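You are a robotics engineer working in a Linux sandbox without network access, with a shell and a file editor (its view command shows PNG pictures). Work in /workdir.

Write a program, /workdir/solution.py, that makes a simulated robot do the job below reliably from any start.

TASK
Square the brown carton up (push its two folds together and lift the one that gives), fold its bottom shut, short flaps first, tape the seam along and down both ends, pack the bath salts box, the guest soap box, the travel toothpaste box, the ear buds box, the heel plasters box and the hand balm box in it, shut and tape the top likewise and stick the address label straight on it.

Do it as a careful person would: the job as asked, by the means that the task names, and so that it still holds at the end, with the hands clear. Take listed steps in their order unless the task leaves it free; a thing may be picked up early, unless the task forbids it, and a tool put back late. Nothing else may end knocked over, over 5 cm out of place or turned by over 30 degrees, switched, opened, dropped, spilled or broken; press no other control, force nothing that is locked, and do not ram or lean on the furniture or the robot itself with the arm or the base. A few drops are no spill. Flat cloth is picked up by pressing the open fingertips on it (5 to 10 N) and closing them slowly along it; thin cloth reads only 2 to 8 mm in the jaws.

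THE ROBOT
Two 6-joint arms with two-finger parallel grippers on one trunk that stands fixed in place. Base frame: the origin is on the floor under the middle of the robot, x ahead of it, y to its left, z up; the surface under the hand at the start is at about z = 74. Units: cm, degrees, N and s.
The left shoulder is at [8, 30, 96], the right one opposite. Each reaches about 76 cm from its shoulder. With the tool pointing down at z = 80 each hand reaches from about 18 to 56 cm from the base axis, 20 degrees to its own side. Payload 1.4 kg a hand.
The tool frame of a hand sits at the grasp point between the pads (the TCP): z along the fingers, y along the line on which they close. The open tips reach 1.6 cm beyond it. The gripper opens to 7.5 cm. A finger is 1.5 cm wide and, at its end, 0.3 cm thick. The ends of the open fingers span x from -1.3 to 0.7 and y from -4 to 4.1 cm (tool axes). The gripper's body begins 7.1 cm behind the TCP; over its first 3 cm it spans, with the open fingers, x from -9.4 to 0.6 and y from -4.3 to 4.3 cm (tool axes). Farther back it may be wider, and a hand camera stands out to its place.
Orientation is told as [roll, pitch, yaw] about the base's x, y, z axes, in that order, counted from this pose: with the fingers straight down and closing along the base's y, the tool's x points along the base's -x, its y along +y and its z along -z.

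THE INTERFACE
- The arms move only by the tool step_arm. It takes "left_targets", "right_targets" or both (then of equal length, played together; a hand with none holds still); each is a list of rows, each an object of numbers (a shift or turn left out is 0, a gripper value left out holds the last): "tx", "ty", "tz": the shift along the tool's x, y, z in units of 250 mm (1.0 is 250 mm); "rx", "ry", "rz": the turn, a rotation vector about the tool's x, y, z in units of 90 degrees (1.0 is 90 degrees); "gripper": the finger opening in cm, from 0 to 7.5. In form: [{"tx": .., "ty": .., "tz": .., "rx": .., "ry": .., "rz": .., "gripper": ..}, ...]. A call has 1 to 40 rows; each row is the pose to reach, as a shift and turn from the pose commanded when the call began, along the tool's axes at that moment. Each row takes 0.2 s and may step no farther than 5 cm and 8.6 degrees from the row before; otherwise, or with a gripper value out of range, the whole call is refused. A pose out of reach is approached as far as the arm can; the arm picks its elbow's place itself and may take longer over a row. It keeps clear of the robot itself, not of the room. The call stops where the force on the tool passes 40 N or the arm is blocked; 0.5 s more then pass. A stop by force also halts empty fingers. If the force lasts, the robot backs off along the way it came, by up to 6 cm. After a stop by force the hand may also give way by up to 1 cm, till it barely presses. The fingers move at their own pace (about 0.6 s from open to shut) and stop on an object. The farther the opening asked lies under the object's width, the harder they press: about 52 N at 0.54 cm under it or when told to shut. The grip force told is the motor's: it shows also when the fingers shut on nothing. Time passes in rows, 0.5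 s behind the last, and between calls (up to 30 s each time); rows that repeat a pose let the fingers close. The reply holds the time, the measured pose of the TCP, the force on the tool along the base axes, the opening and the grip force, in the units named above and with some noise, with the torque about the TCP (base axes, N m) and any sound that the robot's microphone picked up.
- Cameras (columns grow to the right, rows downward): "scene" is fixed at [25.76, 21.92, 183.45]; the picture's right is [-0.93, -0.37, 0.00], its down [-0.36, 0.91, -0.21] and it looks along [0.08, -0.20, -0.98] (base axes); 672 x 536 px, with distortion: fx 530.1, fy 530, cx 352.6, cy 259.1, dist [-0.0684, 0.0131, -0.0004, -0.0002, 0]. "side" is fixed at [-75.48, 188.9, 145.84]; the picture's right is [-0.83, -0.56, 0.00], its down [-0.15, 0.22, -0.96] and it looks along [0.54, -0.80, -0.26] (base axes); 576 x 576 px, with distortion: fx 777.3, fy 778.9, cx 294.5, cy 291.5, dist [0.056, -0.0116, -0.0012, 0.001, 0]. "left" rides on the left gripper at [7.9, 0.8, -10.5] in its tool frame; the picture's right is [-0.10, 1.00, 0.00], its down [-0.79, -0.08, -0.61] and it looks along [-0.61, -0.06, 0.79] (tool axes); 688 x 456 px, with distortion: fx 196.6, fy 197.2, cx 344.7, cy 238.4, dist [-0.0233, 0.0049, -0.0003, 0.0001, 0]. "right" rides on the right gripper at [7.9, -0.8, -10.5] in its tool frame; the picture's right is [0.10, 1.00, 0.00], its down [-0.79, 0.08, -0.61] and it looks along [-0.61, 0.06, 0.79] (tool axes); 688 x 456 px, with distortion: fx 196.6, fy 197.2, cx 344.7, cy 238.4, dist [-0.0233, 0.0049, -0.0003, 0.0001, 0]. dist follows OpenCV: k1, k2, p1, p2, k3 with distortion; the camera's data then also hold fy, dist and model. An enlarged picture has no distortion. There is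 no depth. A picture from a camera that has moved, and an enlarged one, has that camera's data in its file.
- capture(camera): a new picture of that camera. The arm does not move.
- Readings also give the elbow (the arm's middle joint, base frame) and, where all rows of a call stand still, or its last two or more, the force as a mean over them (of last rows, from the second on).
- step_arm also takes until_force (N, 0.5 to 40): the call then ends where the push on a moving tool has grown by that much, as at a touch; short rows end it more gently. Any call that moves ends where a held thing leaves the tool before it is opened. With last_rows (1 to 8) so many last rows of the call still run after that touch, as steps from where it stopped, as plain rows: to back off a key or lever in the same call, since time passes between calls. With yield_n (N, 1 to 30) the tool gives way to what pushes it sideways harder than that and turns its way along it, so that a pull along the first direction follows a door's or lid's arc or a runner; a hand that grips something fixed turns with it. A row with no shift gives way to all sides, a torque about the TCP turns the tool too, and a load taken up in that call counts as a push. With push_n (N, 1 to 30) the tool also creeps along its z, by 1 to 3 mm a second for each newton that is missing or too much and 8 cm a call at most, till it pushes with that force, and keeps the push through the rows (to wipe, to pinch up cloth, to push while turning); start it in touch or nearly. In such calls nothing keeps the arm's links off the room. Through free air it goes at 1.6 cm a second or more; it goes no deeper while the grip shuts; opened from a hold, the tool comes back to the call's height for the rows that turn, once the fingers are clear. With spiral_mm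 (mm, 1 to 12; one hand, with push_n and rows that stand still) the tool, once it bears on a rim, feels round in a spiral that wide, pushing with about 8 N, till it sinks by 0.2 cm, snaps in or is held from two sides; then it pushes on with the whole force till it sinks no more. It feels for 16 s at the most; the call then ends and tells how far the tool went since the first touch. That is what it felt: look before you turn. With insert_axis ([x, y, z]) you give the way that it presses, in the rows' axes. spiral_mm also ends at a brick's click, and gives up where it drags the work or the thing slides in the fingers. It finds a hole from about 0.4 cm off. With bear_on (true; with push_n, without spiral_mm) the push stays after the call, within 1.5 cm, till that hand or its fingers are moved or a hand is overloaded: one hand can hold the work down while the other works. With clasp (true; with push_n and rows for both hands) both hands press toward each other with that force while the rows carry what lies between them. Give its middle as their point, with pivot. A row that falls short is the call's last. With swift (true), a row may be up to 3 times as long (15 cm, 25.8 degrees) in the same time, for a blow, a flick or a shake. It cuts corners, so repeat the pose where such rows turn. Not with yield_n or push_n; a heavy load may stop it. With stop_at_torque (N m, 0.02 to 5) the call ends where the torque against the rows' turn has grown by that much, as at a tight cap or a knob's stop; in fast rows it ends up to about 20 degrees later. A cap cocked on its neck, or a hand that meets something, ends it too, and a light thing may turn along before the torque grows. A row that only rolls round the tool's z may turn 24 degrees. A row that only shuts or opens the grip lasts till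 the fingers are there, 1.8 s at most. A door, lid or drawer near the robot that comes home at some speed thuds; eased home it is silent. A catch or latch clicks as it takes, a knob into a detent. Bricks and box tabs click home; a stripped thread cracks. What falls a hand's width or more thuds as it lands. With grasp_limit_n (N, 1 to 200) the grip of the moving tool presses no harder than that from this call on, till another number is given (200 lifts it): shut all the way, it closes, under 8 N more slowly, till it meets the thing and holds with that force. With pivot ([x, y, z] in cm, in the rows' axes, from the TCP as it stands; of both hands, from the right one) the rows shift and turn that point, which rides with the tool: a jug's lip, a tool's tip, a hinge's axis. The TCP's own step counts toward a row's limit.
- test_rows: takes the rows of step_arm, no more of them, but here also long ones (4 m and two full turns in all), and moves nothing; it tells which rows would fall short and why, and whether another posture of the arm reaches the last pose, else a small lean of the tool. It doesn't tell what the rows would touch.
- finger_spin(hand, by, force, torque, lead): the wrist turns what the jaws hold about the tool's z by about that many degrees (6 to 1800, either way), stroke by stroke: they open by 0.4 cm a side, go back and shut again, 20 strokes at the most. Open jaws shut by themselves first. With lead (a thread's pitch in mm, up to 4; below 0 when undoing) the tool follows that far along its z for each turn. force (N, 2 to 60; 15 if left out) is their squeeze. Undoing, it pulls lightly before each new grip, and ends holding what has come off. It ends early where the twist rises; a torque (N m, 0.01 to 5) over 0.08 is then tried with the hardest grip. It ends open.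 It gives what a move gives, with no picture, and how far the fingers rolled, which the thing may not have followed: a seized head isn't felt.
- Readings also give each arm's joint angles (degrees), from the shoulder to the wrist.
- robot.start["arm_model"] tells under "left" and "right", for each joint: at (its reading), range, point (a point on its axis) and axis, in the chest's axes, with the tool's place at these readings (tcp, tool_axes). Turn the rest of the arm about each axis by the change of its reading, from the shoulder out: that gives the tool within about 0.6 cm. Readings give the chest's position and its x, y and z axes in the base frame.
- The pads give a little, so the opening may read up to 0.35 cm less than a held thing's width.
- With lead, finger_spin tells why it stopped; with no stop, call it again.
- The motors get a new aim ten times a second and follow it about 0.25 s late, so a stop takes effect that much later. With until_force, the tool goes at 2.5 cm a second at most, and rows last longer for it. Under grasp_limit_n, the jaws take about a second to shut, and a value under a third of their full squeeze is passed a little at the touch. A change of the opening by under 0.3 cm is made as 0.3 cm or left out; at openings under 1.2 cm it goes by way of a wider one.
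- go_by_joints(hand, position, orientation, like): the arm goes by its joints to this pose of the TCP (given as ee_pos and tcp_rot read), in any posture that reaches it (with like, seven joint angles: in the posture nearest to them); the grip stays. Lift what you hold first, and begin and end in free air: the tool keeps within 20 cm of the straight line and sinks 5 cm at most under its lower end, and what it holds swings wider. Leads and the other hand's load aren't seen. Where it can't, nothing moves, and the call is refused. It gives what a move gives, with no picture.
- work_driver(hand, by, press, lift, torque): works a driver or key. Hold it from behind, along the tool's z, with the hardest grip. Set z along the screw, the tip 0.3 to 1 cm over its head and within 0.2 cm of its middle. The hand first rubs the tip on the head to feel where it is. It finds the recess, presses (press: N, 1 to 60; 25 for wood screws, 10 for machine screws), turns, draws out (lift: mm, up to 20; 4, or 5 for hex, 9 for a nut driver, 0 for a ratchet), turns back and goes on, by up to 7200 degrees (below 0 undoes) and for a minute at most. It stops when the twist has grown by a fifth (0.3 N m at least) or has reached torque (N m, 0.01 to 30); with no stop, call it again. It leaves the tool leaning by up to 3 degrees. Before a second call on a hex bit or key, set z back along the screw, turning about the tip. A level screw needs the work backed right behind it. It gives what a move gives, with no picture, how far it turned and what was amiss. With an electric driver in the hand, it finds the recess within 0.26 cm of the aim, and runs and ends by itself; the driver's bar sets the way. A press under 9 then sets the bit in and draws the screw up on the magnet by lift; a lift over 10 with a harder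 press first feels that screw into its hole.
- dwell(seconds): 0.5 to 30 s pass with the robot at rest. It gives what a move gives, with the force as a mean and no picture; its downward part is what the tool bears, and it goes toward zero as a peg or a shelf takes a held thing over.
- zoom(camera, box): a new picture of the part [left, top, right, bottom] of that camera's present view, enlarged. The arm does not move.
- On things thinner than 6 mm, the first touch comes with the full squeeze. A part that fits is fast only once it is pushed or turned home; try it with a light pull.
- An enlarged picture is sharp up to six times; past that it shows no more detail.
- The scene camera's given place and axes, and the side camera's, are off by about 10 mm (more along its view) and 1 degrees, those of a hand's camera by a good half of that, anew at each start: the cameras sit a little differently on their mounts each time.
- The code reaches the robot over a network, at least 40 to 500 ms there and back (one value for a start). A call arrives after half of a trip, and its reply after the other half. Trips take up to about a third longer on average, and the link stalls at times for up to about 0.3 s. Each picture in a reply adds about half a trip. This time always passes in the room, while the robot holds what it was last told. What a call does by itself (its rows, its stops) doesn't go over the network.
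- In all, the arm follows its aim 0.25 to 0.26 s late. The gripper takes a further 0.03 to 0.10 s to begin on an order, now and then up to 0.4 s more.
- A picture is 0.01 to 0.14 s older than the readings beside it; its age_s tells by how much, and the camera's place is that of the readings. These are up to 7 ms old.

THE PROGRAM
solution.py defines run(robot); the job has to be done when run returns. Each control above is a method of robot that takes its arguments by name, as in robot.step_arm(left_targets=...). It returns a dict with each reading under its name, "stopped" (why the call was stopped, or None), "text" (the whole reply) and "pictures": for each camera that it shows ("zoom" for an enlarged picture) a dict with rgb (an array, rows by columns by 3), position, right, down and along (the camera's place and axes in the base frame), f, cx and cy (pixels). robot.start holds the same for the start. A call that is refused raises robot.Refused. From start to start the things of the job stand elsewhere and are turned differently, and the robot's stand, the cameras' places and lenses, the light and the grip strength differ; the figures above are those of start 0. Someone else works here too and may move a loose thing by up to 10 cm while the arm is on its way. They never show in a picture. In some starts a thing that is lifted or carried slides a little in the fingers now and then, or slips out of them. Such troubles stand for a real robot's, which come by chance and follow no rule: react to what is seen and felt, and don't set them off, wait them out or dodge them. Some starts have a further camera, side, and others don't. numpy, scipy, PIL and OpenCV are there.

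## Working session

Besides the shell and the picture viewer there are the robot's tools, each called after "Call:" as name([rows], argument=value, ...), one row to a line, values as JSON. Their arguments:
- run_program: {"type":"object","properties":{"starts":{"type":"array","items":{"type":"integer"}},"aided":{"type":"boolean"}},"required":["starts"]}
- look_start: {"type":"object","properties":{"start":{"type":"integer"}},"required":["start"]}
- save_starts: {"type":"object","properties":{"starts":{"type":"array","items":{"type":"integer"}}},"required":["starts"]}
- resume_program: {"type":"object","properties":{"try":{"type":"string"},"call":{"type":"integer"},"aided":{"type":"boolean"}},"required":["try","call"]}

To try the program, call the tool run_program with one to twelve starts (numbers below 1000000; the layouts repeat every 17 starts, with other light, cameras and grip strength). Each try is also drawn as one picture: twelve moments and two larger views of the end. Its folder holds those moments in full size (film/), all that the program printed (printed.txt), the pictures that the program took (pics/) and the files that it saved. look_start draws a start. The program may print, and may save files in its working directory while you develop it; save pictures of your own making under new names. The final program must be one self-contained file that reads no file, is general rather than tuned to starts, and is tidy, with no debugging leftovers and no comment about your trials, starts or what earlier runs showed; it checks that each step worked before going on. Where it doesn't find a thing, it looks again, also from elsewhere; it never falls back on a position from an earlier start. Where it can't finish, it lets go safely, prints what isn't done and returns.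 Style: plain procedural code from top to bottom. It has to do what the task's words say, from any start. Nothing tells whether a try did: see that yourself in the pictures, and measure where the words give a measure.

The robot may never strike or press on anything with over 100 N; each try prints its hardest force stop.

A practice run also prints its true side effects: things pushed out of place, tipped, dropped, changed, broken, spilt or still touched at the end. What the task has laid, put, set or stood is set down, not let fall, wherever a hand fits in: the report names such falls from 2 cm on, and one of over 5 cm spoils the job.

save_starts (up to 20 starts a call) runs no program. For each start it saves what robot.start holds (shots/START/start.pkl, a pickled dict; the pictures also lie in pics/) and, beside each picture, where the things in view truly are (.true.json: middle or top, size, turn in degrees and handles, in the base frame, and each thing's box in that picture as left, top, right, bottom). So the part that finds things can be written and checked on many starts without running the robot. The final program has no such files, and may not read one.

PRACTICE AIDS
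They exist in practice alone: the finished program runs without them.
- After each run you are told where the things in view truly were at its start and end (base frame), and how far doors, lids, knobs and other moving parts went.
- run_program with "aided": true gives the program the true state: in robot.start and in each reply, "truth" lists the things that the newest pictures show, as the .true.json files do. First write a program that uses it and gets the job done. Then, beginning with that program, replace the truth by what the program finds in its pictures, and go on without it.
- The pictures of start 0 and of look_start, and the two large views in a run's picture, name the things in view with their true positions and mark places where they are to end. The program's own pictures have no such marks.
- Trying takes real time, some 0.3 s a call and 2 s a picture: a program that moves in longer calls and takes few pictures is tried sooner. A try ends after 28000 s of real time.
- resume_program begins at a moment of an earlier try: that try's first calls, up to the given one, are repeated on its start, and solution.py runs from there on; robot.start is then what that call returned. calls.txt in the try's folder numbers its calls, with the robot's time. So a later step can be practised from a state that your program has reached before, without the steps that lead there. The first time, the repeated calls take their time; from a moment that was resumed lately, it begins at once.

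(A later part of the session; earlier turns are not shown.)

```bash
cd /workdir && cat src/tape.py && cat runs/099_start3/log.txt | cut -c1-220 | sed -n 1,140p
```

```text
# ---------------------------------------------------------------- the tape gun

# The gun's frame: x from the handle to the roll, y to the blade's side, z up as it lies.
ROLLER, ROLL, ROLLER_RADIUS = vec(14.17, -5.05, 0), vec(3.6, 0.9, 0), 1.2
GUN_WEIGHT, GUN_CENTRE = 4.3, vec(3, -0.5, 0)
GUN_BALLS = np.array([(*(ROLL + 3.4 * toward(a) + z * Z), 2.0) for a in range(0, 360, 40) for z in (-1, 1)]
                     + [(x, -1.7, -0.6, 1.6) for x in (-14, -11.5, -9, -6.5, -4)]
                     + [(*(ROLLER + z * Z), ROLLER_RADIUS) for z in (-1.6, 0, 1.6)] + [(11.5, -3.2, -2, 1.2), (9.5, -2.2, -2, 1.6)])
# The wrist can take the gun as it is found only one way round, and can tape with it only the other way round.
PLAIN_GRIP, TAPING_GRIP = (vec(-6, -1.7, -0.6), aim(0, 20)), (vec(-6, -1.7, -0.6), aim(0, 10, 180))
END_WALL, TAIL = LONG + ROLLER_RADIUS, 6.3
# The roller's places along the seam and below the top, and the gun's tilts.
FIRST_WALL = ((-END_WALL - 1.5, 5.3, 10), (-END_WALL, -1, 10))
LAST_WALL = ((9.5, 0, 30), (END_WALL + 1, -1, 58), (END_WALL, TAIL, 55), (END_WALL, TAIL, 35))


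def take_gun(grip):
    """Take the gun by its handle and raise it a little."""
    relocate("gun")
    fingers(right=5.5)
    go("right", backed_off(compose(S.pose["gun"], grip), 6))
    stayed("gun")
    pose = compose(S.pose["gun"], grip)
    move(right=[backed_off(pose, 3), pose], step=1.0, hold=1)
    fingers(5, right=0)
    require(abs(gap("right") - 2.2) < 0.5, "the fingers missed the gun's handle")
    take_up("right", "gun", grip, GUN_BALLS)
    S.load["right"] = GUN_WEIGHT, point_of(invert(grip), GUN_CENTRE)
    lift(2.5 * Z, "right", step=1.0)


def lay_gun(target):
    pose = compose(target, S.grip["right"])
    go("right", shifted(pose, 2.5 * Z))
    move(right=[pose], step=0.6)
    S.load.clear()
    move(right=[pose], hold=1)
    let_go("right", target, 5.5)
    move(right=[backed_off(pose, 6)])


def turn_gun():
    """Lay the gun down aside, turned so that it can be taken for taping."""
    def judge(pose):
        hands = [backed_off(compose(pose, grip), by) for grip in (PLAIN_GRIP, TAPING_GRIP) for by in (0, 6)]
        balls = moved(GUN_BALLS, pose)
        return min(clearance(balls, room("gun")[1:] + work_area()), (balls[:, 0] - balls[:, 3]).min() - S.near_edge + 4, 69 + balls[:, 1].min(),
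                   *(margin("right", hand, hand_balls(5.5), room("gun")[1:]) for hand in hands))

    places = [(vec(x, y, THINGS["gun"].height), turn(Z, yaw)) for x, y, yaw in zip(*grid(range(34, 56, 3), range(-58, -41, 3), range(35, 86, 10)))]
    target = first_good(sorted(places, key=lambda pose: norm(pose[0] - (42, -54, 77))), judge, 2.0)
    dbg('gun to', target[0], heading_of(target[1][:, 0]))
    take_gun(PLAIN_GRIP)
    lay_gun(target)
    stand_by("right")
    relocate("gun")
    S.gun_place = target


def return_gun():
    take_gun(PLAIN_GRIP)
    lay_gun(S.home)
    stand_by("right")
    relocate("gun")
    require(norm(S.pose["gun"][0] - S.home[0]) < 3 and angle_between(S.pose["gun"][1], S.home[1]) < 15, "the gun is not back")


def gun_axes(travel, tilt):
    """The gun upright over its roller, its handle tilted ahead by an angle."""
    c, s = cos_sin(tilt)
    return axes_of(-s * travel - c * Z, s * Z - c * travel, np.cross(Z, travel))


def roller_spot(along, down):
    """The roller's middle when it lies at a distance along the seam and below its place on top of the carton."""
    return S.pose["carton"][0] + along * seam_direction() + (HIGH + WALL / 2 + ROLLER_RADIUS - down) * Z


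def rolling(along, down, tilt, push=np.zeros(3)):
    """The right hand's pose with the gun's roller at a place on the seam, where it exerts a force."""
    grip = S.grip.get("right", TAPING_GRIP)
    return placed(roller_spot(along, down), gun_axes(seam_direction(), tilt) @ grip[1], point_of(invert(grip), ROLLER), push)


def hand_with_gun():
    return np.vstack([hand_balls(2.2), moved(GUN_BALLS, invert(TAPING_GRIP))])


def straddle():
    """The left hand's pose with a fingertip on each long flap."""
    R = aim(heading_of(-seam_direction()), 50)
    return roller_spot(6, ROLLER_RADIUS - 0.5) - R @ TIP_BALL, R


def plan_hold():
    """The margin and the pose of the left hand as it presses on the carton's top while the gun works on the last wall."""
    rival = np.vstack([body_balls("right", rolling(*stage), hand_with_gun()) for stage in LAST_WALL])
    heading, lean, along = grid(range(-130, -50, 10), (36, 46, 56), (-4, 0, 4))
    R = aim(heading, lean)
    poses = roller_spot(along[:, None], ROLLER_RADIUS - 0.5) + 5 * np.cross(seam_direction(), Z) - R @ TIP_BALL, R
    margins = np.minimum(margin("left", poses, hand_balls(0, 1.0), room(*CARTON_PARTS), rival), slack("left", shifted(poses, 4 * Z)) / 6 + 1)
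    return margins.max(), pick(poses, margins.argmax())


def seam_spot(end):
    """Where the carton can stand for its long flaps to be folded and taped."""
    def taping():
        least = min(margin("right", rolling(*stage), hand_with_gun(), room(*CARTON_PARTS)) for stage in FIRST_WALL + LAST_WALL)
        return min(least + 0.3, plan_hold()[0])

    def judge(pose):
        return min(supposing(pose, lambda: min(plan_long_breaks(end)[-1], carton_margin([pose]))),
                   supposing(pose, taping, {(face, end): 90.0 for face in LONG_FACES}))

    return first_good([spot_pose(spot, end) for spot in SEAM_SPOTS], judge)


def gaps_to_seam(end):
    """How far the far and the near long flap's edges are from the seam, seen from above."""
    return FLAP * (1 - cos_sin(angles_of(faces_for_hands(LONG_FACES).values(), end))[1])


def shut_enough(end):
    return gaps_to_seam(end).sum() < 6.0


def hold_flaps_down(end):
    """Press both long flaps shut with the left hand, a finger on each."""
    faces = faces_for_hands(LONG_FACES)
    far, near = gaps_to_seam(end)
    pose, aside = straddle(), (far - near) / 2 * outward(faces["left"])
    fingers(left=7.5)
    go("left", shifted(pose, 7 * Z + aside))
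    move([with_tip(shifted(pose, 3.5 * Z + aside), -4 * Z), with_tip(shifted(pose, 1.5 * Z), -10 * Z), with_tip(pose, -20 * Z)], step=0.7)
    note_flaps(LONG_FACES, end, 90.0)


def roll_tape():
    """Roll tape up the first end wall, along the seam and down the last wall, and cut it there."""
    ahead, down, low = 6 * seam_direction(), -6 * Z, FIRST_WALL[0][1]
    go("right", rolling(*FIRST_WALL[0]))
    move(right=[rolling(-END_WALL, low, 10), rolling(-END_WALL, low, 10, ahead)], step=0.6, hold=3)
    dbg(gt('press'))
    move(right=[rolling(-END_WALL, 2.2, 10, ahead), rolling(-END_WALL, 2.2, 10), rolling(-END_WALL - 0.5, -1, 10), rolling(-10.2, -1, 10),
                rolling(-10.2, 0, 10), rolling(-10.2, 0, 10, down), rolling(1, 0, 10, down)], step=0.6)
    dbg(gt('half'))
    move([straddle(), shifted(straddle(), 3 * Z + 2 * seam_direction())], step=1.0)
    fingers(left=0)
    stand_by("left")
    move(right=[rolling(9.5, 0, 30, down)], step=0.6)
    least, holding = plan_hold()
    dbg('hold', least)
    go("left", shifted(holding, 3 * Z))
    move([holding, with_tip(holding, -22 * Z)], step=0.8)
    move(right=[rolling(9.5, 0, 30), rolling(10, -1, 35), rolling(END_WALL + 1, -1, 58), rolling(END_WALL + 1, 2.4, 58), rolling(END_WALL, 2.4, 58)], step=0.7)
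    dbg(gt('wall'))
    move(right=[rolling(END_WALL, 2.4, 58, -ahead)] * 2 + [rolling(END_WALL, TAIL, 55, -ahead)], step=0.5, hold=1)
    dbg(gt('down'))
    move(right=[rolling(END_WALL, TAIL, tilt, -ahead) for tilt in (48, 48, 41, 41, 34, 34, 27, 27)], step=0.5)
    dbg(gt('cut'))
    move(right=[rolling(END_WALL + 1, TAIL, 27), rolling(END_WALL + 4, 5, 27), rolling(END_WALL + 2, -8, 20)], step=1.0)
    move([holding, shifted(holding, 4 * Z)])


def tape_share(view, points):
    """At which share of some points on the strip's line a view shows the tape, which is redder than the carton beside it."""
    spots = points[:, None] + np.array([-4.2, -1.2, 1.2, 4.2])[:, None] * np.cross(Z, seam_direction())
    pixels = project(view.lens, view_pose(view), spots)[0].astype(np.float32)
    colours = np.log(cv2.remap(cv2.blur(view.rgb, (5, 5)), pixels, None, cv2.INTER_LINEAR, borderMode=cv2.BORDER_REPLICATE))
    redness = colours[..., 0] - colours[..., 2]
    dbg('redness', (redness[:, 1:3].min(1) - redness[:, ::3].min(1))[::3] * 10)
    return np.mean(redness[:, 1:3].min(1) - redness[:, ::3].min(1) > 0.25)


def seam_is_taped():
    points = roller_spot(np.linspace(-10, 10, 15)[:, None], ROLLER_RADIUS)
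    return all(tape_share(view, points) > 0.85 for view in shoot("scene", surroundings("carton")))


def end_is_taped(hand):
    """Look at the end wall on a hand's side."""
    points = roller_spot(SIDE[hand] * LONG, ROLLER_RADIUS + np.linspace(1.0, 3.4, 7)[:, None])
    around = np.vstack([points + side * np.cross(Z, seam_direction()) for side in (-4.5, 4.5)])
    go(hand, viewpoint(hand, around[::3], SIDE[hand] * seam_direction()))
    rest()
    views = shoot(hand, np.vstack([around - 3 * Z, around + 2 * Z]))
    dbg(keep('end' + hand, views))
    stand_by(hand)
    return all(tape_share(view, points) > 0.8 for view in views)


def tape_seam(end):
    take_gun(TAPING_GRIP)
    go("right", rolling(-3, -10, 20))
    look_in_hand("right")
    track()
    hold_flaps_down(end)
    roll_tape()
    stand_by("left")
    lay_gun(S.gun_place)
    stand_by("right")
    note_flaps(SHORT_FACES + LONG_FACES, end, 90.0)
    track()
    if not seam_is_taped():
        track(*[(face, end) for face in LONG_FACES])
        raise Trouble("the tape does not cover the seam")
    require(all(map(end_is_taped, HANDS)), "the tape does not run down both ends")
64 ca94 le91 gu77 la92 he95 tr78 gu83 ba89 ha90 ea91
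bath  0.0,0.2,0|carto 0.1,0.2,-0|ear b 0.2,0.1,1|guest 0.0,0.2,1|gun 0.1,0.1,-1|hand  0.0,0.1,-1|heel  0.1,0.2,0|label 0.3,0.3,-0|trave 0.1,0.2,-1
DONE find the things cpu 14 == checkpoint 01 at call 64 t=200.7
64 first_good 1 4.6
64 gun to [ 43.  -55.   76.9] 35.0
65 SEEN  moved 0.1
69 SEEN gun 0.1,0.2,-1 moved 0.1
81 SEEN gun -0.1,0.4,-1 moved 0.3
DONE lay the tape gun ready cpu 1 == checkpoint 02 at call 81 t=248.5
84 SEEN trave -0.0,0.2,-0 moved 0.1
85 shift travel toothpaste box left [1.  1.5 0.1] (hd -70 lean 48 q [28. 39. 42.]) (hd 20 lean 48 q [-38.  -0.  -4.]) [44.  44.  75.4]
88 seen from left 84.4 [ 0.1 -0.2 -0.1] 0.1
90 gap 3.4 3.4
99 SEEN trave -0.0,0.4,0 moved 0.8
102 SEEN ear b 0.0,0.1,0 moved 0.1
103 shift ear buds box right [1.1 1.5 0.2] (hd -36 lean 49 q [41. 41. 57.]) (hd -11 lean 48 q [-22.  -1.  -8.]) [ 56.  -40.   75.9]
106 seen from right 79.6 [ 0.2 -0.1 -0. ] 0.2
108 gap 5.0 4.8
116 SEEN ear b -0.1,0.0,-1 moved 0.6
DONE make room cpu 5 == checkpoint 03 at call 117 t=333.2
120 TRACK true [44.1 -6.4 74.6] hd -86 up [-0. -1.  0.] th 2  | prior (0.0,0.2,-0.0) hd -0.1 sh 0  | seen (-0.1,0.2,0.2) hd -0.2 sh 1  0.94
121 folds left 8.0 0.5
121 folds right 8.0 2.5
127 TRACK true [44.1 -6.4 74.6] hd -86 up [-0. -1. -0.] th 2  | prior (-0.1,0.2,0.2) hd -0.2 sh 1  | seen (0.0,0.2,0.1) hd -0.0 sh 1  0.92
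127 folds left 8.0 0.5
127 folds right 8.0 2.5
129 slid th=2.0  [45.2, 0.6, 74.2] -84.0 0
130 9 th=2.0  [45.3, 0.6, 74.5] -84.0 2
131 9 th=2.0  [45.3, 0.6, 74.5] -84.0 2
132 9 th=7.1  [45.3, 0.6, 74.2] -84.0 0
133 12 th=9.9  [45.4, 0.6, 74.2] -84.0 0
134 20 th=18.8  [45.5, 0.6, 74.2] -83.0 0
135 28 th=26.9  [45.5, 0.6, 74.2] -83.0 0
136 36 th=33.3  [45.6, 0.6, 74.2] -83.0 0
137 40 th=34.9  [45.6, 0.6, 74.2] -83.0 0
145 TRACK true [46.4 -6.7 76. ] hd -86 up [ 0. -1.  0.] th 13  | prior (1.1,0.6,-0.1) hd -4.1 sh -1  | seen (-0.1,0.2,0.2) hd -0.1 sh 2  0.92
146 folds left 8.0 1.8
146 folds right 8.0 2.5
152 TRACK true [46.4 -6.7 76. ] hd -86 up [ 0. -1.  0.] th 13  | prior (-0.1,0.2,0.2) hd -0.1 sh 2  | seen (0.0,0.1,0.1) hd -0.0 sh 1  0.94
152 folds left 8.0 1.8
152 folds right 8.0 2.5
154 slid th=12.3  [45.8, 1.1, 74.2] -86.0 0
155 pushed th=135.0 lt=2 [47.2, -5.7, 75.1] -91.0 5
163 TRACK true [47.8 -4.8 81.8] hd -90 up [-0. -1.  0.] th 87  | prior (-0.3,1.6,0.0) hd -0.2 sh 1  | seen (-0.1,0.1,-0.0) hd -0.1 sh 0  0.96
DONE square the carton up cpu 2 == checkpoint 04 at call 163 t=467.2
163 first_good 1 1.5
163 raise (array([44., -5., 74.]), -65) 1.5 (hd -44 lean 75 q [-68. -11.  68.]) (hd -65 lean 42 q [42. 24. 25.])
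169 TRACK true [47.8 -4.8 81.8] hd -90 up [-0. -1.  0.] th 87  | prior (-0.1,0.1,-0.0) hd -0.3 sh 0  | seen (0.0,0.1,-0.0) hd -0.6 sh -0  0.92
172 carried th=83.3 bb=-1 [37.3, -7.2, 86.7] -65.0 88
179 TRACK true [44.7 -4.6 86.6] hd -65 up [ 0.  0. -1.] th 83  | prior (-0.7,-0.4,-0.0) hd -0.3 sh 3  | seen (0.1,0.1,-0.0) hd 0.0 sh -0  0.93
DONE stand the carton on its top cpu 2 == checkpoint 05 at call 179 t=511.8
179 carry left 2.6
179 carry right 3.0
186 TRACK true [44.7 -4.5 86.6] hd -65 up [ 0. -0. -1.] th 83 bb=-1 | prior (0.0,0.1,-0.0) hd 0.0 sh -0  | seen (0.1,0.2,-0.0) hd 0.0 sh 0  0.91
197 TRACK true [43.8 -5.  86.6] hd -65 up [ 0.  0. -1.] th 90 rb=1 | prior (0.2,-0.0,-0.0) hd -0.2 sh -0  | seen (0.1,0.1,-0.0) hd -0.1 sh -0  0.94
DONE set the carton square cpu 1 == checkpoint 06 at call 197 t=554.6
197 break short 1.8 (hd 25 lean 30 q [ 71. -28. -71.]) (hd 25 lean 24 q [ 73. -22. -73.]) (hd 25 lean 30 q [ 48.  -4. -11.]) (hd 25 lean 30 q [36.  0. -4.])
204 TRACK true [43.9 -5.  86.6] hd -65 up [ 0.  0. -1.] th 90 bb=-1 rb=1 | prior (0.1,0.1,-0.0) hd -0.1 sh -0  | seen (-0.0,0.2,-0.0) hd -0.1 sh 0  0.86
215 left th=89.6 bb=-1 lb=100 rb=1 [37.0, -8.9, 86.7] -64.0 90
216 backing 2.9 (hd -72 lean 84 q [-70.  60. -66.])
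228 right th=87.5 bb=-3 lb=52 rb=97 [36.6, -8.0, 86.6] -66.0 90
235 TRACK true [43.6 -4.6 86.6] hd -66 up [ 0.  0. -1.] th 87 rb=50 | prior (0.2,-0.1,-0.0) hd 0.7 sh 4 rb-5 | seen (0.0,0.1,-0.0) hd -0.1 sh -0 rb-28 0.91
235 overbend 0.6 (hd -51 lean 12 q [75.  3. 17.]) (hd -51 lean 12 q [55.  3. 16.]) (hd 80 lean 36 q [ 69. -34. -37.]) (hd 55 lean 24 q [ 41. -14. -43.])
242 held th=87.5 lb=150 lt=1 rb=153 [36.5, -7.3, 86.6] -66.0 90
250 TRACK true [43.6 -4.4 86.6] hd -66 up [ 0.  0. -1.] th 88 fb=-2 lb=91 rb=93 | prior (0.0,-0.2,-0.0) hd -0.0 sh -1  | seen (0.0,0.0,-0.0) hd -0.2 sh 0  0.9
DONE fold the short bottom flaps cpu 7 == checkpoint 07 at call 250 t=711.0
250 first_good 1 2.2
250 slide left 9.7 (hd -66 lean 54 q [ 9. 18.  8.]) (hd -26 lean 54 q [ 19. -22. -22.])
256 TRACK true [43.6 -4.4 86.6] hd -66 up [-0.  0. -1.] th 88 bb=-3 fb=-2 lb=91 lt=1 rb=93 | prior (0.0,0.0,-0.0) hd -0.1 sh 0  | seen (0.1,0.1,-0.0) hd -0.4 sh 0  0.79
259 carried th=87.4 bb=-3 lb=91 rb=93 [46.2, -13.7, 86.7] -26.0 90
266 TRACK true [49.9 -7.  86.6] hd -26 up [-0.  0. -1.] th 87 lb=91 rb=93 | prior (0.1,-0.0,-0.0) hd 0.2 sh 0  | seen (0.0,0.0,-0.0) hd -0.3 sh 0  0.9
266 break long 2.3 (hd -27 lean 54 q [11. -6. -9.]) (hd -27 lean 54 q [  5. -13. -15.]) (hd 16 lean 33 q [42.  1. 44.]) (hd 16 lean 33 q [33.  4. 48.]) (hd 63 lean 60 q [  3. -48. -45.])
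273 TRACK true [49.9 -7.  86.6] hd -26 up [-0. -0. -1.] th 87 bb=-3 bt=1 lb=91 rb=93 | prior (-0.0,0.0,-0.0) hd -0.2 sh 0  | seen (-0.0,0.1,-0.0) hd 0.0 sh -0  0.82
288 back th=87.4 bb=1 bt=2 fb=53 lb=91 rb=93 [46.4, -13.4, 86.6] -26.0 90
307 TRACK true [50.  -7.8 86.6] hd -26 up [ 0.  0. -1.] th 87 fb=53 ft=2 lb=91 rb=93 | prior (-0.1,0.9,-0.0) hd -0.2 sh -0  | seen (0.0,0.0,-0.0) hd -0.3 sh -0  0.9
DONE fold the long bottom flaps cpu 3 == checkpoint 08 at call 307 t=862.0
309 SEEN gun -0.1,0.3,-2 moved 0.0
313 SEEN gun -0.1,0.1,1 moved 0.2
320 in hand fit 83.1
320 INHAND gun prior [-0.3  0.3  0.5] seen [-0.1  0.1  0.2] turned 2.0
322 TRACK true [49.9 -7.8 86.6] hd -26 up [ 0. -0. -1.] th 87 bb=33 fb=53 lb=91 rb=93 | prior (0.0,0.0,-0.0) hd -0.4 sh -0  | seen (0.0,0.0,-0.0) hd -0.4 sh 0  0.91
328 press roller [-11.9   0.4  -6.4] b=8 C [46.3, -14.5, 86.6] -26.0
  [call 329 heard: rip, rip]
  [call 330 heard: rip, rip, rip]
330 half roller [-0.3 -0.2  0.1] b=12 C [46.3, -14.5, 86.6] -26.0
  [call 335 heard: rip, rip, rip, rip]
335 hold 3.2
339 wall roller [12.6 -0.1 -2.6] b=58 C [46.3, -14.5, 86.6] -26.0
  [call 340 heard: rip, rip]
340 down roller [12.1 -0.1 -5.7] b=56 C [46.3, -14.5, 86.6] -26.0
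  [call 341 heard: snap]
341 cut roller [12.2 -0.4 -5.6] b=27 C [46.5, -14.4, 86.6] -25.0
355 TRACK true [50.1 -7.7 86.6] hd -26 up [ 0.  0. -1.] th 87 fb=90 lb=91 rb=93 | prior (-0.1,-0.0,-0.0) hd -0.9 sh 0  | seen (-0.0,0.1,-0.0) hd 0.0 sh -0  0.76
356 redness [7.  6.9 7.2 7.3 7.1]
360 redness [6.3 6.8 7.9]
366 redness [0.7 0.9 1.6]
366 TROUBLE Trouble('the tape does not run down both ends') @ tape_seam:2189 > require:191  th=87.4 fb=90 lb=91 rb=93 [46.5, -14.5, 86.6] -25.0 90
Trouble: the tape does not run down both ends
372 TRACK true [50.1 -7.7 86.6] hd -26 up [ 0.  0. -1.] th 87 fb=90 lb=91 rb=93 | prior (-0.0,0.1,-0.0) hd 0.0 sh -0  | seen (0.0,0.0,-0.0) hd -0.0 sh 0  0.75
375 SEEN gun -0.2,0.1,-2 moved 0.7
379 SEEN gun -0.2,0.1,-0 moved 0.1
386 in hand fit 83.3
386 INHAND gun prior [-0.2  0.3  0.5] seen [-0.1  0.1  0.3] turned 2.4
388 TRACK true [50.1 -7.7 86.6] hd -25 up [-0. -0. -1.] th 87 bb=90 fb=90 lb=91 rb=93 | prior (0.0,0.0,-0.0) hd -0.1 sh 0  | seen (0.0,0.0,-0.0) hd -0.1 sh -0  0.73
394 press roller [-12.2   0.2  -6.5] b=9 C [46.6, -15.0, 86.6] -25.0
  [call 395 heard: rip, rip]
  [call 396 heard: rip, rip, rip]
396 half roller [-0.3 -0.1  0.1] b=12 C [46.6, -15.0, 86.6] -25.0
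  [call 401 heard: rip, rip, rip, rip, rip]
401 hold 3.2
405 wall roller [12.5 -0.  -2.6] b=58 C [46.6, -15.0, 86.6] -25.0
  [call 406 heard: rip, rip]
406 down roller [11.8  0.  -5.7] b=56 C [46.6, -15.0, 86.6] -25.0
  [call 407 heard: snap]
407 cut roller [12.  -0.4 -5.5] b=28 C [46.8, -14.8, 86.6] -25.0
421 TRACK true [50.3 -8.  86.6] hd -25 up [ 0.  0. -1.] th 87 fb=90 lb=91 rb=93 | prior (-0.2,0.3,-0.0) hd -0.3 sh -0  | seen (0.0,0.1,-0.0) hd 0.1 sh -0  0.79
422 redness [7.1 7.1 7.3 7.6 7.3]
426 redness [6.4 7.3 7.8]
432 redness [-1.6 -1.3 -1.5]
432 TROUBLE Trouble('the tape does not run down both ends') @ tape_seam:2189 > require:191  th=87.4 fb=90 lb=91 rb=93 [46.8, -14.8, 86.6] -25.0 90
Trouble: the tape does not run down both ends
438 TRACK true [50.3 -8.  86.6] hd -25 up [ 0.  0. -1.] th 87 fb=90 lb=91 rb=93 | prior (0.0,0.1,-0.0) hd 0.1 sh -0  | seen (0.0,0.0,-0.0) hd 0.0 sh 0  0.74
441 SEEN gun -0.1,0.2,-2 moved 0.5
445 SEEN gun -0.1,0.2,-0 moved 0.1
452 in hand fit 78.1
452 INHAND gun prior [-0.1  0.4  0.5] seen [-0.1  0.1  0.3] turned 2.0
454 TRACK true [50.3 -8.  86.6] hd -25 up [ 0. -0. -1.] th 87 bb=90 fb=90 lb=91 rb=93 | prior (0.0,0.0,-0.0) hd -0.0 sh 0  | seen (0.0,0.0,-0.0) hd -0.0 sh -0  0.71
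460 press roller [-11.8   0.3  -6.5] b=8 C [46.7, -15.1, 86.6] -25.0
  [call 461 heard: rip, rip]
  [call 462 heard: rip, rip, rip]
462 half roller [-0.3 -0.1  0.1] b=12 C [46.7, -15.1, 86.6] -25.0
  [call 467 heard: rip, rip, rip, rip]
467 hold 3.1
471 wall roller [12.7 -0.1 -2.6] b=58 C [46.7, -15.1, 86.6] -25.0
  [call 472 heard: rip, rip]
472 down roller [12.2 -0.3 -5.7] b=55 C [46.7, -15.1, 86.6] -25.0
  [call 473 heard: snap, rip, snap]
473 cut roller [12.1 -0.4 -5.4] b=28 C [47.0, -15.3, 86.6] -24.0
487 TRACK true [50.4 -8.4 86.6] hd -24 up [-0.  0. -1.] th 87 fb=90 lb=91 rb=93 | prior (-0.1,0.5,-0.0) hd -1.5 sh -0  | seen (0.0,0.1,-0.0) hd 0.0 sh -0  0.73
488 redness [7.1 7.2 7.2 7.5 7. ]
```

```bash
cd /workdir && ls runs/099_start3/*.png runs/099_start12/*.png runs/099_start0/*.png; python3 - <<'EOF'
from PIL import Image
import glob
fs=sorted(glob.glob('runs/099_start3/s_*'))[:4]+sorted(glob.glob('runs/099_start12/s_*'))[:2]
ims=[Image.open(f).convert('RGB') for f in fs]
W=Image.new('RGB',(1500,800))
for k,i in enumerate(ims):
    i.thumbnail((500,400)); W.paste(i,((k%3)*500,(k//3)*400))
W.save('tmp/a.png')
EOF
```

```text
runs/099_start0/film.png
runs/099_start12/film.png
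runs/099_start12/s_0454_endleft.png
runs/099_start12/s_0460_endright.png
runs/099_start12/s_0522_endleft.png
runs/099_start12/s_0528_endright.png
runs/099_start12/s_0590_endleft.png
runs/099_start12/s_0596_endright.png
runs/099_start12/s_0658_endleft.png
runs/099_start12/s_0664_endright.png
runs/099_start3/film.png
runs/099_start3/s_0359_endleft.png
runs/099_start3/s_0364_endright.png
runs/099_start3/s_0425_endleft.png
runs/099_start3/s_0430_endright.png
runs/099_start3/s_0491_endleft.png
runs/099_start3/s_0496_endright.png
runs/099_start3/s_0557_endleft.png
runs/099_start3/s_0562_endright.png
```

View /workdir/tmp/a.png

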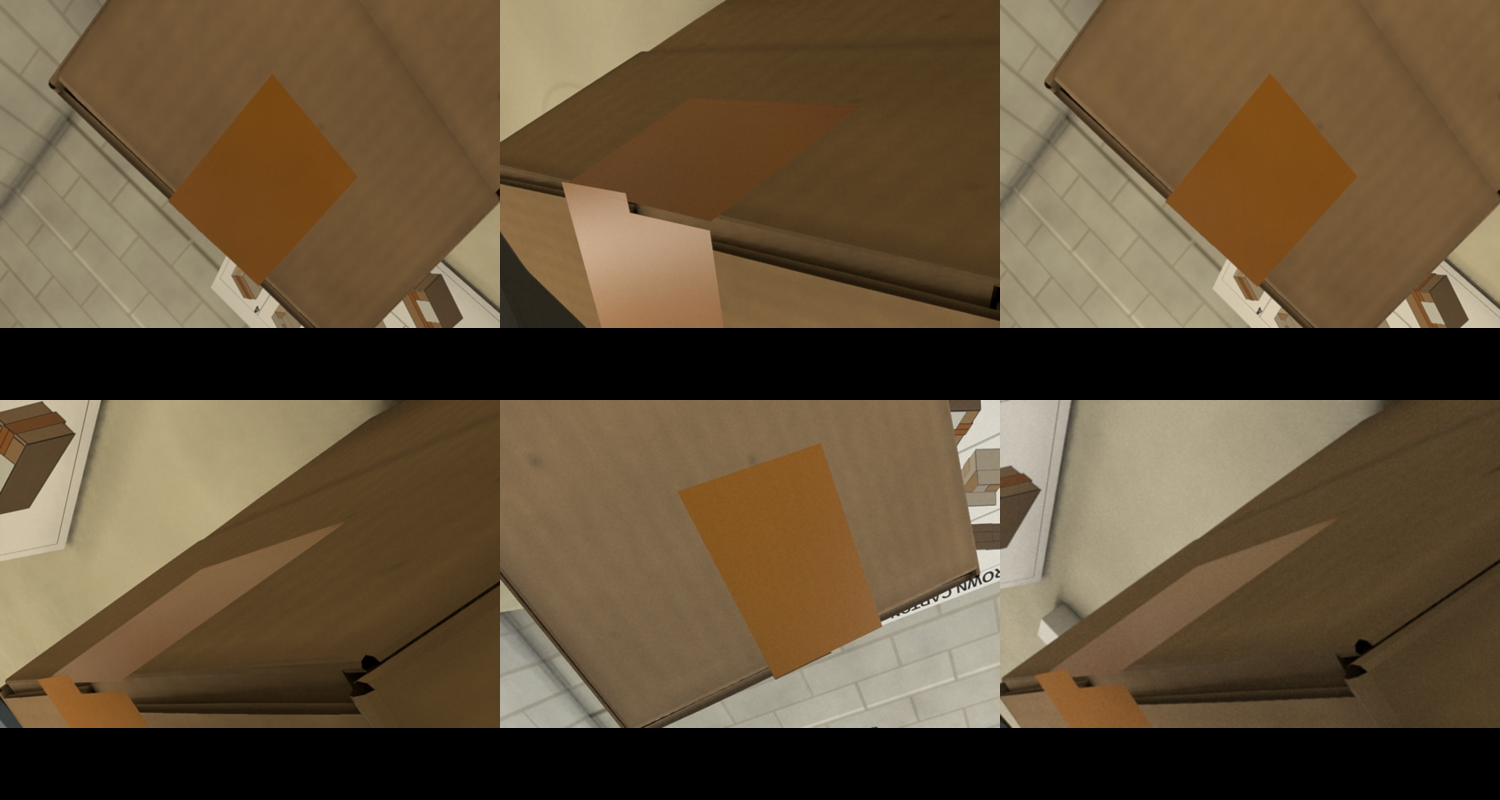

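```bash
cd /workdir && grep -n "DONE fold the long" runs/099_start0/log.txt runs/099_start8/log.txt; awk '/DONE fold the short bottom/{f=1} f' runs/099_start0/log.txt | cut -c1-200 | head -48; echo; echo =========8; awk '/DONE fold the short bottom/{f=1} f' runs/099_start8/log.txt | cut -c1-200 | head -50
```

```text
runs/099_start0/log.txt:76:DONE fold the long bottom flaps cpu 4 == checkpoint 08 at call 310 t=732.5
runs/099_start8/log.txt:86:DONE fold the long bottom flaps cpu 4 == checkpoint 08 at call 345 t=913.6
DONE fold the short bottom flaps cpu 8 == checkpoint 07 at call 254 t=611.5
254 first_good 1 2.2
254 slide left 8.6 (hd -65 lean 54 q [20. 34. 26.]) (hd -26 lean 54 q [10. -5. -7.])
260 TRACK true [43.1 -3.5 86.6] hd -65 up [-0. -0. -1.] th 87 bb=-3 fb=-2 lb=97 lt=1 rb=98 | prior (0.0,-0.0,-0.0) hd -0.1 sh 0  | seen (0.0,-0.0,-0.0) hd -0.2 sh -0  0.9
263 carried th=87.4 fb=-2 lb=95 rb=96 [45.9, -13.9, 86.6] -27.0 90
270 TRACK true [49.6 -7.2 86.6] hd -27 up [ 0.  0. -1.] th 87 fb=-2 lb=95 rb=96 | prior (0.4,0.2,-0.0) hd 0.5 sh -0  | seen (0.1,-0.0,-0.0) hd -0.2 sh 0  0.89
270 break long 2.3 (hd -27 lean 54 q [11. -5. -6.]) (hd -27 lean 54 q [  5. -12. -12.]) (hd 16 lean 33 q [43.  1. 53.]) (hd 16 lean 33 q [34.  4. 57.]) (hd 63 lean 60 q [  4. -48. -36.])
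277 TRACK true [49.6 -7.1 86.6] hd -26 up [-0. -0. -1.] th 87 fb=-2 lb=95 rb=96 | prior (0.1,-0.0,-0.0) hd -0.2 sh 0  | seen (0.1,-0.1,-0.0) hd -0.2 sh -1  0.84
291 back th=87.4 bt=3 fb=53 lb=89 rb=92 [46.3, -13.5, 86.6] -26.0 90
310 TRACK true [49.7 -7.6 86.6] hd -26 up [ 0.  0. -1.] th 87 fb=53 ft=2 lb=89 rb=92 | prior (-0.0,0.4,-0.0) hd -0.4 sh -1 lb+7 rb+6 | seen (0.1,-0.1,-0.0) hd -0.2 sh 0 lb+7 rb+6 0.9
DONE fold the long bottom flaps cpu 4 == checkpoint 08 at call 310 t=732.5
312 SEEN gun -0.1,0.2,-2 moved 0.1
316 SEEN gun -0.1,-0.0,0 moved 0.2
323 in hand fit 69.9
323 INHAND gun prior [-0.1 -0.1  0.3] seen [-0.3 -0.2  0.4] turned 2.5
325 TRACK true [49.7 -7.6 86.6] hd -26 up [ 0.  0. -1.] th 87 bb=32 fb=53 lb=89 rb=92 | prior (0.1,-0.1,-0.0) hd -0.2 sh 0 lb+7 rb+6 | seen (0.1,-0.1,-0.0) hd -0.2 sh 0 lb+7 rb+6 0.83
  [call 331 heard: rip]
331 press roller [-11.5   0.3  -6.1] b=8 C [46.0, -14.3, 86.6] -26.0
  [call 332 heard: rip, rip]
  [call 333 heard: rip]
333 half roller [-8.1  3.6 -1.5] b=19 C [42.0, -13.9, 87.1] -37.0
  [call 338 heard: snap]
338 hold 3.1
342 wall roller [11.9 -0.4 -0.9] b=59 C [24.3, -0.3, 86.6] -42.0
343 down roller [ 8.6  2.8 -4.3] b=60 C [24.3, -0.3, 86.6] -42.0
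344 cut roller [ 6.7  1.  -3.5] b=35 C [24.3, -0.3, 86.6] -42.0
367 TRACK true [30.1  9.5 86.6] hd -23 up [ 0. -0. -1.] th 88 bb=90 bt=1 lb=90 rb=92 | prior (19.7,-17.2,-0.0) hd -3.2 sh 0  | seen (-0.1,0.1,-0.0) hd -0.2 sh 0  0.8
368 redness [ 6.   0.  -0.  -0.1 -0.1]
371 TRACK true [30.1  9.5 86.6] hd -23 up [ 0. -0. -1.] th 88 bb=90 bt=1 lb=90 rb=92 | prior (-0.1,0.1,-0.0) hd -0.2 sh 0  | seen (-0.1,0.1,-0.0) hd -0.1 sh -0  0.86
371 TROUBLE Trouble('the tape does not cover the seam') @ tape_seam:2188  th=87.5 bb=90 bt=1 lb=90 rb=92 [26.7, 2.6, 86.6] -23.0 90
Trouble: the tape does not cover the seam
377 TRACK true [30.1  9.5 86.6] hd -23 up [ 0. -0. -1.] th 88 bb=90 bt=1 lb=90 rb=92 | prior (-0.1,0.1,-0.0) hd -0.1 sh -0  | seen (-0.1,0.1,-0.0) hd -0.1 sh -0  0.87
384 SEEN bath  0.0,-0.1,-2 moved 8.2
386 SEEN gun -0.0,0.2,-1 moved 0.5
390 SEEN gun -0.0,0.0,0 moved 0.2
398 in hand fit 62.5
398 INHAND gun prior [ 0.2 -0.4  0.3] seen [ 0.2 -0.3  0.4] turned 5.7
400 TRACK true [30.1  9.5 86.6] hd -23 up [ 0. -0. -1.] th 88 bb=90 bt=1 lb=90 rb=92 | prior (-0.1,0.1,-0.0) hd -0.1 sh -0  | seen (-0.1,0.1,-0.0) hd -0.1 sh -1  0.74
  [call 404 text: left hand out of reach, approached as far as the arm can: row 17 (row 17: the arm would meet the robot's body; short by 0.9 cm and 2.0 degrees)]
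406 press roller [-11.9   0.1  -5.6] b=9 C [26.5, 2.0, 86.8] -23.0
  [call 407 heard: rip, rip]
  [call 408 heard: rip, rip, rip]
408 half roller [ 0.2 -0.   0.2] b=11 C [26.9, 2.1, 86.6] -23.0
  [call 414 heard: rip, rip, rip, rip, rip]
414 hold 1.9
  [call 418 text: right hand out of reach, approached as far as the arm can: row 12 (row 12: the arm would meet the robot's body; short by 0.8 cm and 2.0 degrees)]
418 wall roller [9.4 0.2 1.1] b=36 C [26.9, 2.1, 86.6] -23.0
  [call 419 heard: rip]

=========8
DONE fold the short bottom flaps cpu 8 == checkpoint 07 at call 289 t=772.2
289 first_good 1 2.2
289 slide left 9.3 (hd -65 lean 54 q [12. 17. 14.]) (hd -26 lean 54 q [ 22. -22. -16.])
295 TRACK true [43.3 -4.1 86.6] hd -65 up [-0. -0. -1.] th 87 bb=-2 lb=88 lt=1 rb=91 | prior (0.1,-0.1,-0.0) hd -0.1 sh -0  | seen (0.1,-0.1,-0.0) hd -0.4 sh 0  0.82
298 carried th=87.4 bb=-2 lb=88 rb=91 [46.1, -13.5, 86.7] -26.0 90
305 TRACK true [49.8 -6.8 86.6] hd -26 up [ 0.  0. -1.] th 87 lb=88 rb=91 | prior (0.2,-0.2,-0.0) hd 0.3 sh 0  | seen (0.2,-0.1,-0.0) hd 0.2 sh -0  0.92
305 break long 2.2 (hd -26 lean 54 q [16. -6. -3.]) (hd -26 lean 54 q [ 10. -13.  -9.]) (hd 16 lean 33 q [39.  2. 52.]) (hd 16 lean 33 q [29.  6. 56.]) (hd 64 lean 60 q [ -1. -47. -37.])
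312 TRACK true [49.8 -6.8 86.6] hd -26 up [-0. -0. -1.] th 87 bb=-2 lb=88 rb=91 | prior (0.2,-0.1,-0.0) hd 0.2 sh -0  | seen (0.2,-0.0,-0.0) hd -0.1 sh 0  0.81
326 back th=87.4 bb=1 fb=53 lb=90 rb=91 [46.2, -13.4, 86.6] -26.0 90
345 TRACK true [49.9 -7.3 86.6] hd -27 up [-0.  0. -1.] th 87 fb=53 ft=2 lb=89 rb=91 | prior (0.2,0.6,-0.0) hd 0.5 sh 0  | seen (0.1,-0.1,-0.0) hd 0.1 sh -0  0.9
DONE fold the long bottom flaps cpu 4 == checkpoint 08 at call 345 t=913.6
347 SEEN gun -0.1,0.0,-1 moved 0.1
351 SEEN gun -0.0,-0.0,-1 moved 0.1
358 in hand fit 76.3
358 INHAND gun prior [-0.  -0.4  0.6] seen [-0.3 -0.4  0.4] turned 3.0
360 TRACK true [49.9 -7.3 86.6] hd -27 up [-0. -0. -1.] th 87 bb=32 fb=53 lb=89 rb=91 | prior (0.2,-0.2,-0.0) hd -0.0 sh -0  | seen (0.1,-0.1,-0.0) hd 0.1 sh -0  0.92
  [call 366 heard: rip]
366 press roller [-11.9   0.   -6.1] b=9 C [45.8, -14.6, 86.6] -27.0
  [call 367 heard: rip]
  [call 368 heard: rip]
368 half roller [-8.7  4.3 -2. ] b=20 C [41.6, -14.2, 86.6] -40.0
  [call 371 heard: snap]
373 hold 2.4
377 wall roller [12.8  0.1 -2.6] b=58 C [43.6, -4.4, 93.8] -57.0
378 down roller [ 8.4  3.5 -4.7] b=61 C [43.6, -4.4, 93.8] -56.0
379 cut roller [ 7.7  2.4 -5.2] b=33 C [43.7, -4.5, 93.8] -56.0
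401 TROUBLE Trouble('the carton is not to be made out') @ tape_seam:2185 > track:2872 > track:1350 > require:191  th=92.0 bb=22 fb=52 lb=88 rb=89 [29.4, 48.1, 98.1] 72.0 111
Trouble: the carton is not to be made out
  [call 403 heard: thud]
416 TROUBLE Trouble('the carton is not to be made out') @ take_stock:2617 > track:2872 > track:1350 > require:191  th=None  [-13.3, 62.7, 15.5] -41.0 180
Trouble: the carton is not to be made out
418 SEEN gun -0.0,0.2,-0 moved 0.4
422 SEEN gun 0.0,0.1,-0 moved 0.2
  [call 426 step_arm: stopped in row 6 (right hand): the held thing left the tool; the comma F [0.0, 0.2, -0.4] [-4.4, 3.1, -1.2]]
426 TROUBLE Trouble('a move was stopped') @ tape_seam:2176 > go:671 > move:318 > play:343  th=None  [-13.3, 62.7, 15.5] -41.0 180
Trouble: a move was stopped
442 TROUBLE Trouble('the carton is not to be made out') @ take_stock:2617 > track:2872 > track:1350 > require:191  th=None  [-13.3, 62.7, 15.5] -41.0 180
Trouble: the carton is not to be made out
445 SEEN gun 0.1,0.3,-1 moved 0.0
449 SEEN gun 0.1,-0.0,-1 moved 0.3
456 in hand fit 71.4
456 INHAND gun prior [-0.3 -0.4  0.5] seen [-0.3 -0.3  0.4] turned 3.2
466 TROUBLE Trouble('the carton is not to be made out') @ tape_seam:2178 > track:2872 > track:1350 > require:191  th=None  [-13.3, 62.7, 15.5] -41.0 180
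Trouble: the carton is not to be made out
486 TROUBLE Trouble('the carton is not to be made out') @ take_stock:2617 > track:2872 > track:1350 > require:191  th=None  [-13.3, 62.7, 15.5] -41.0 180
Trouble: the carton is not to be made out
488 SEEN gun 0.0,0.2,0 moved 0.2
492 SEEN gun -0.0,0.0,0 moved 0.2
499 in hand fit 73.7
499 INHAND gun prior [-0.2 -0.5  0.5] seen [-0.3 -0.3  0.5] turned 2.7
```

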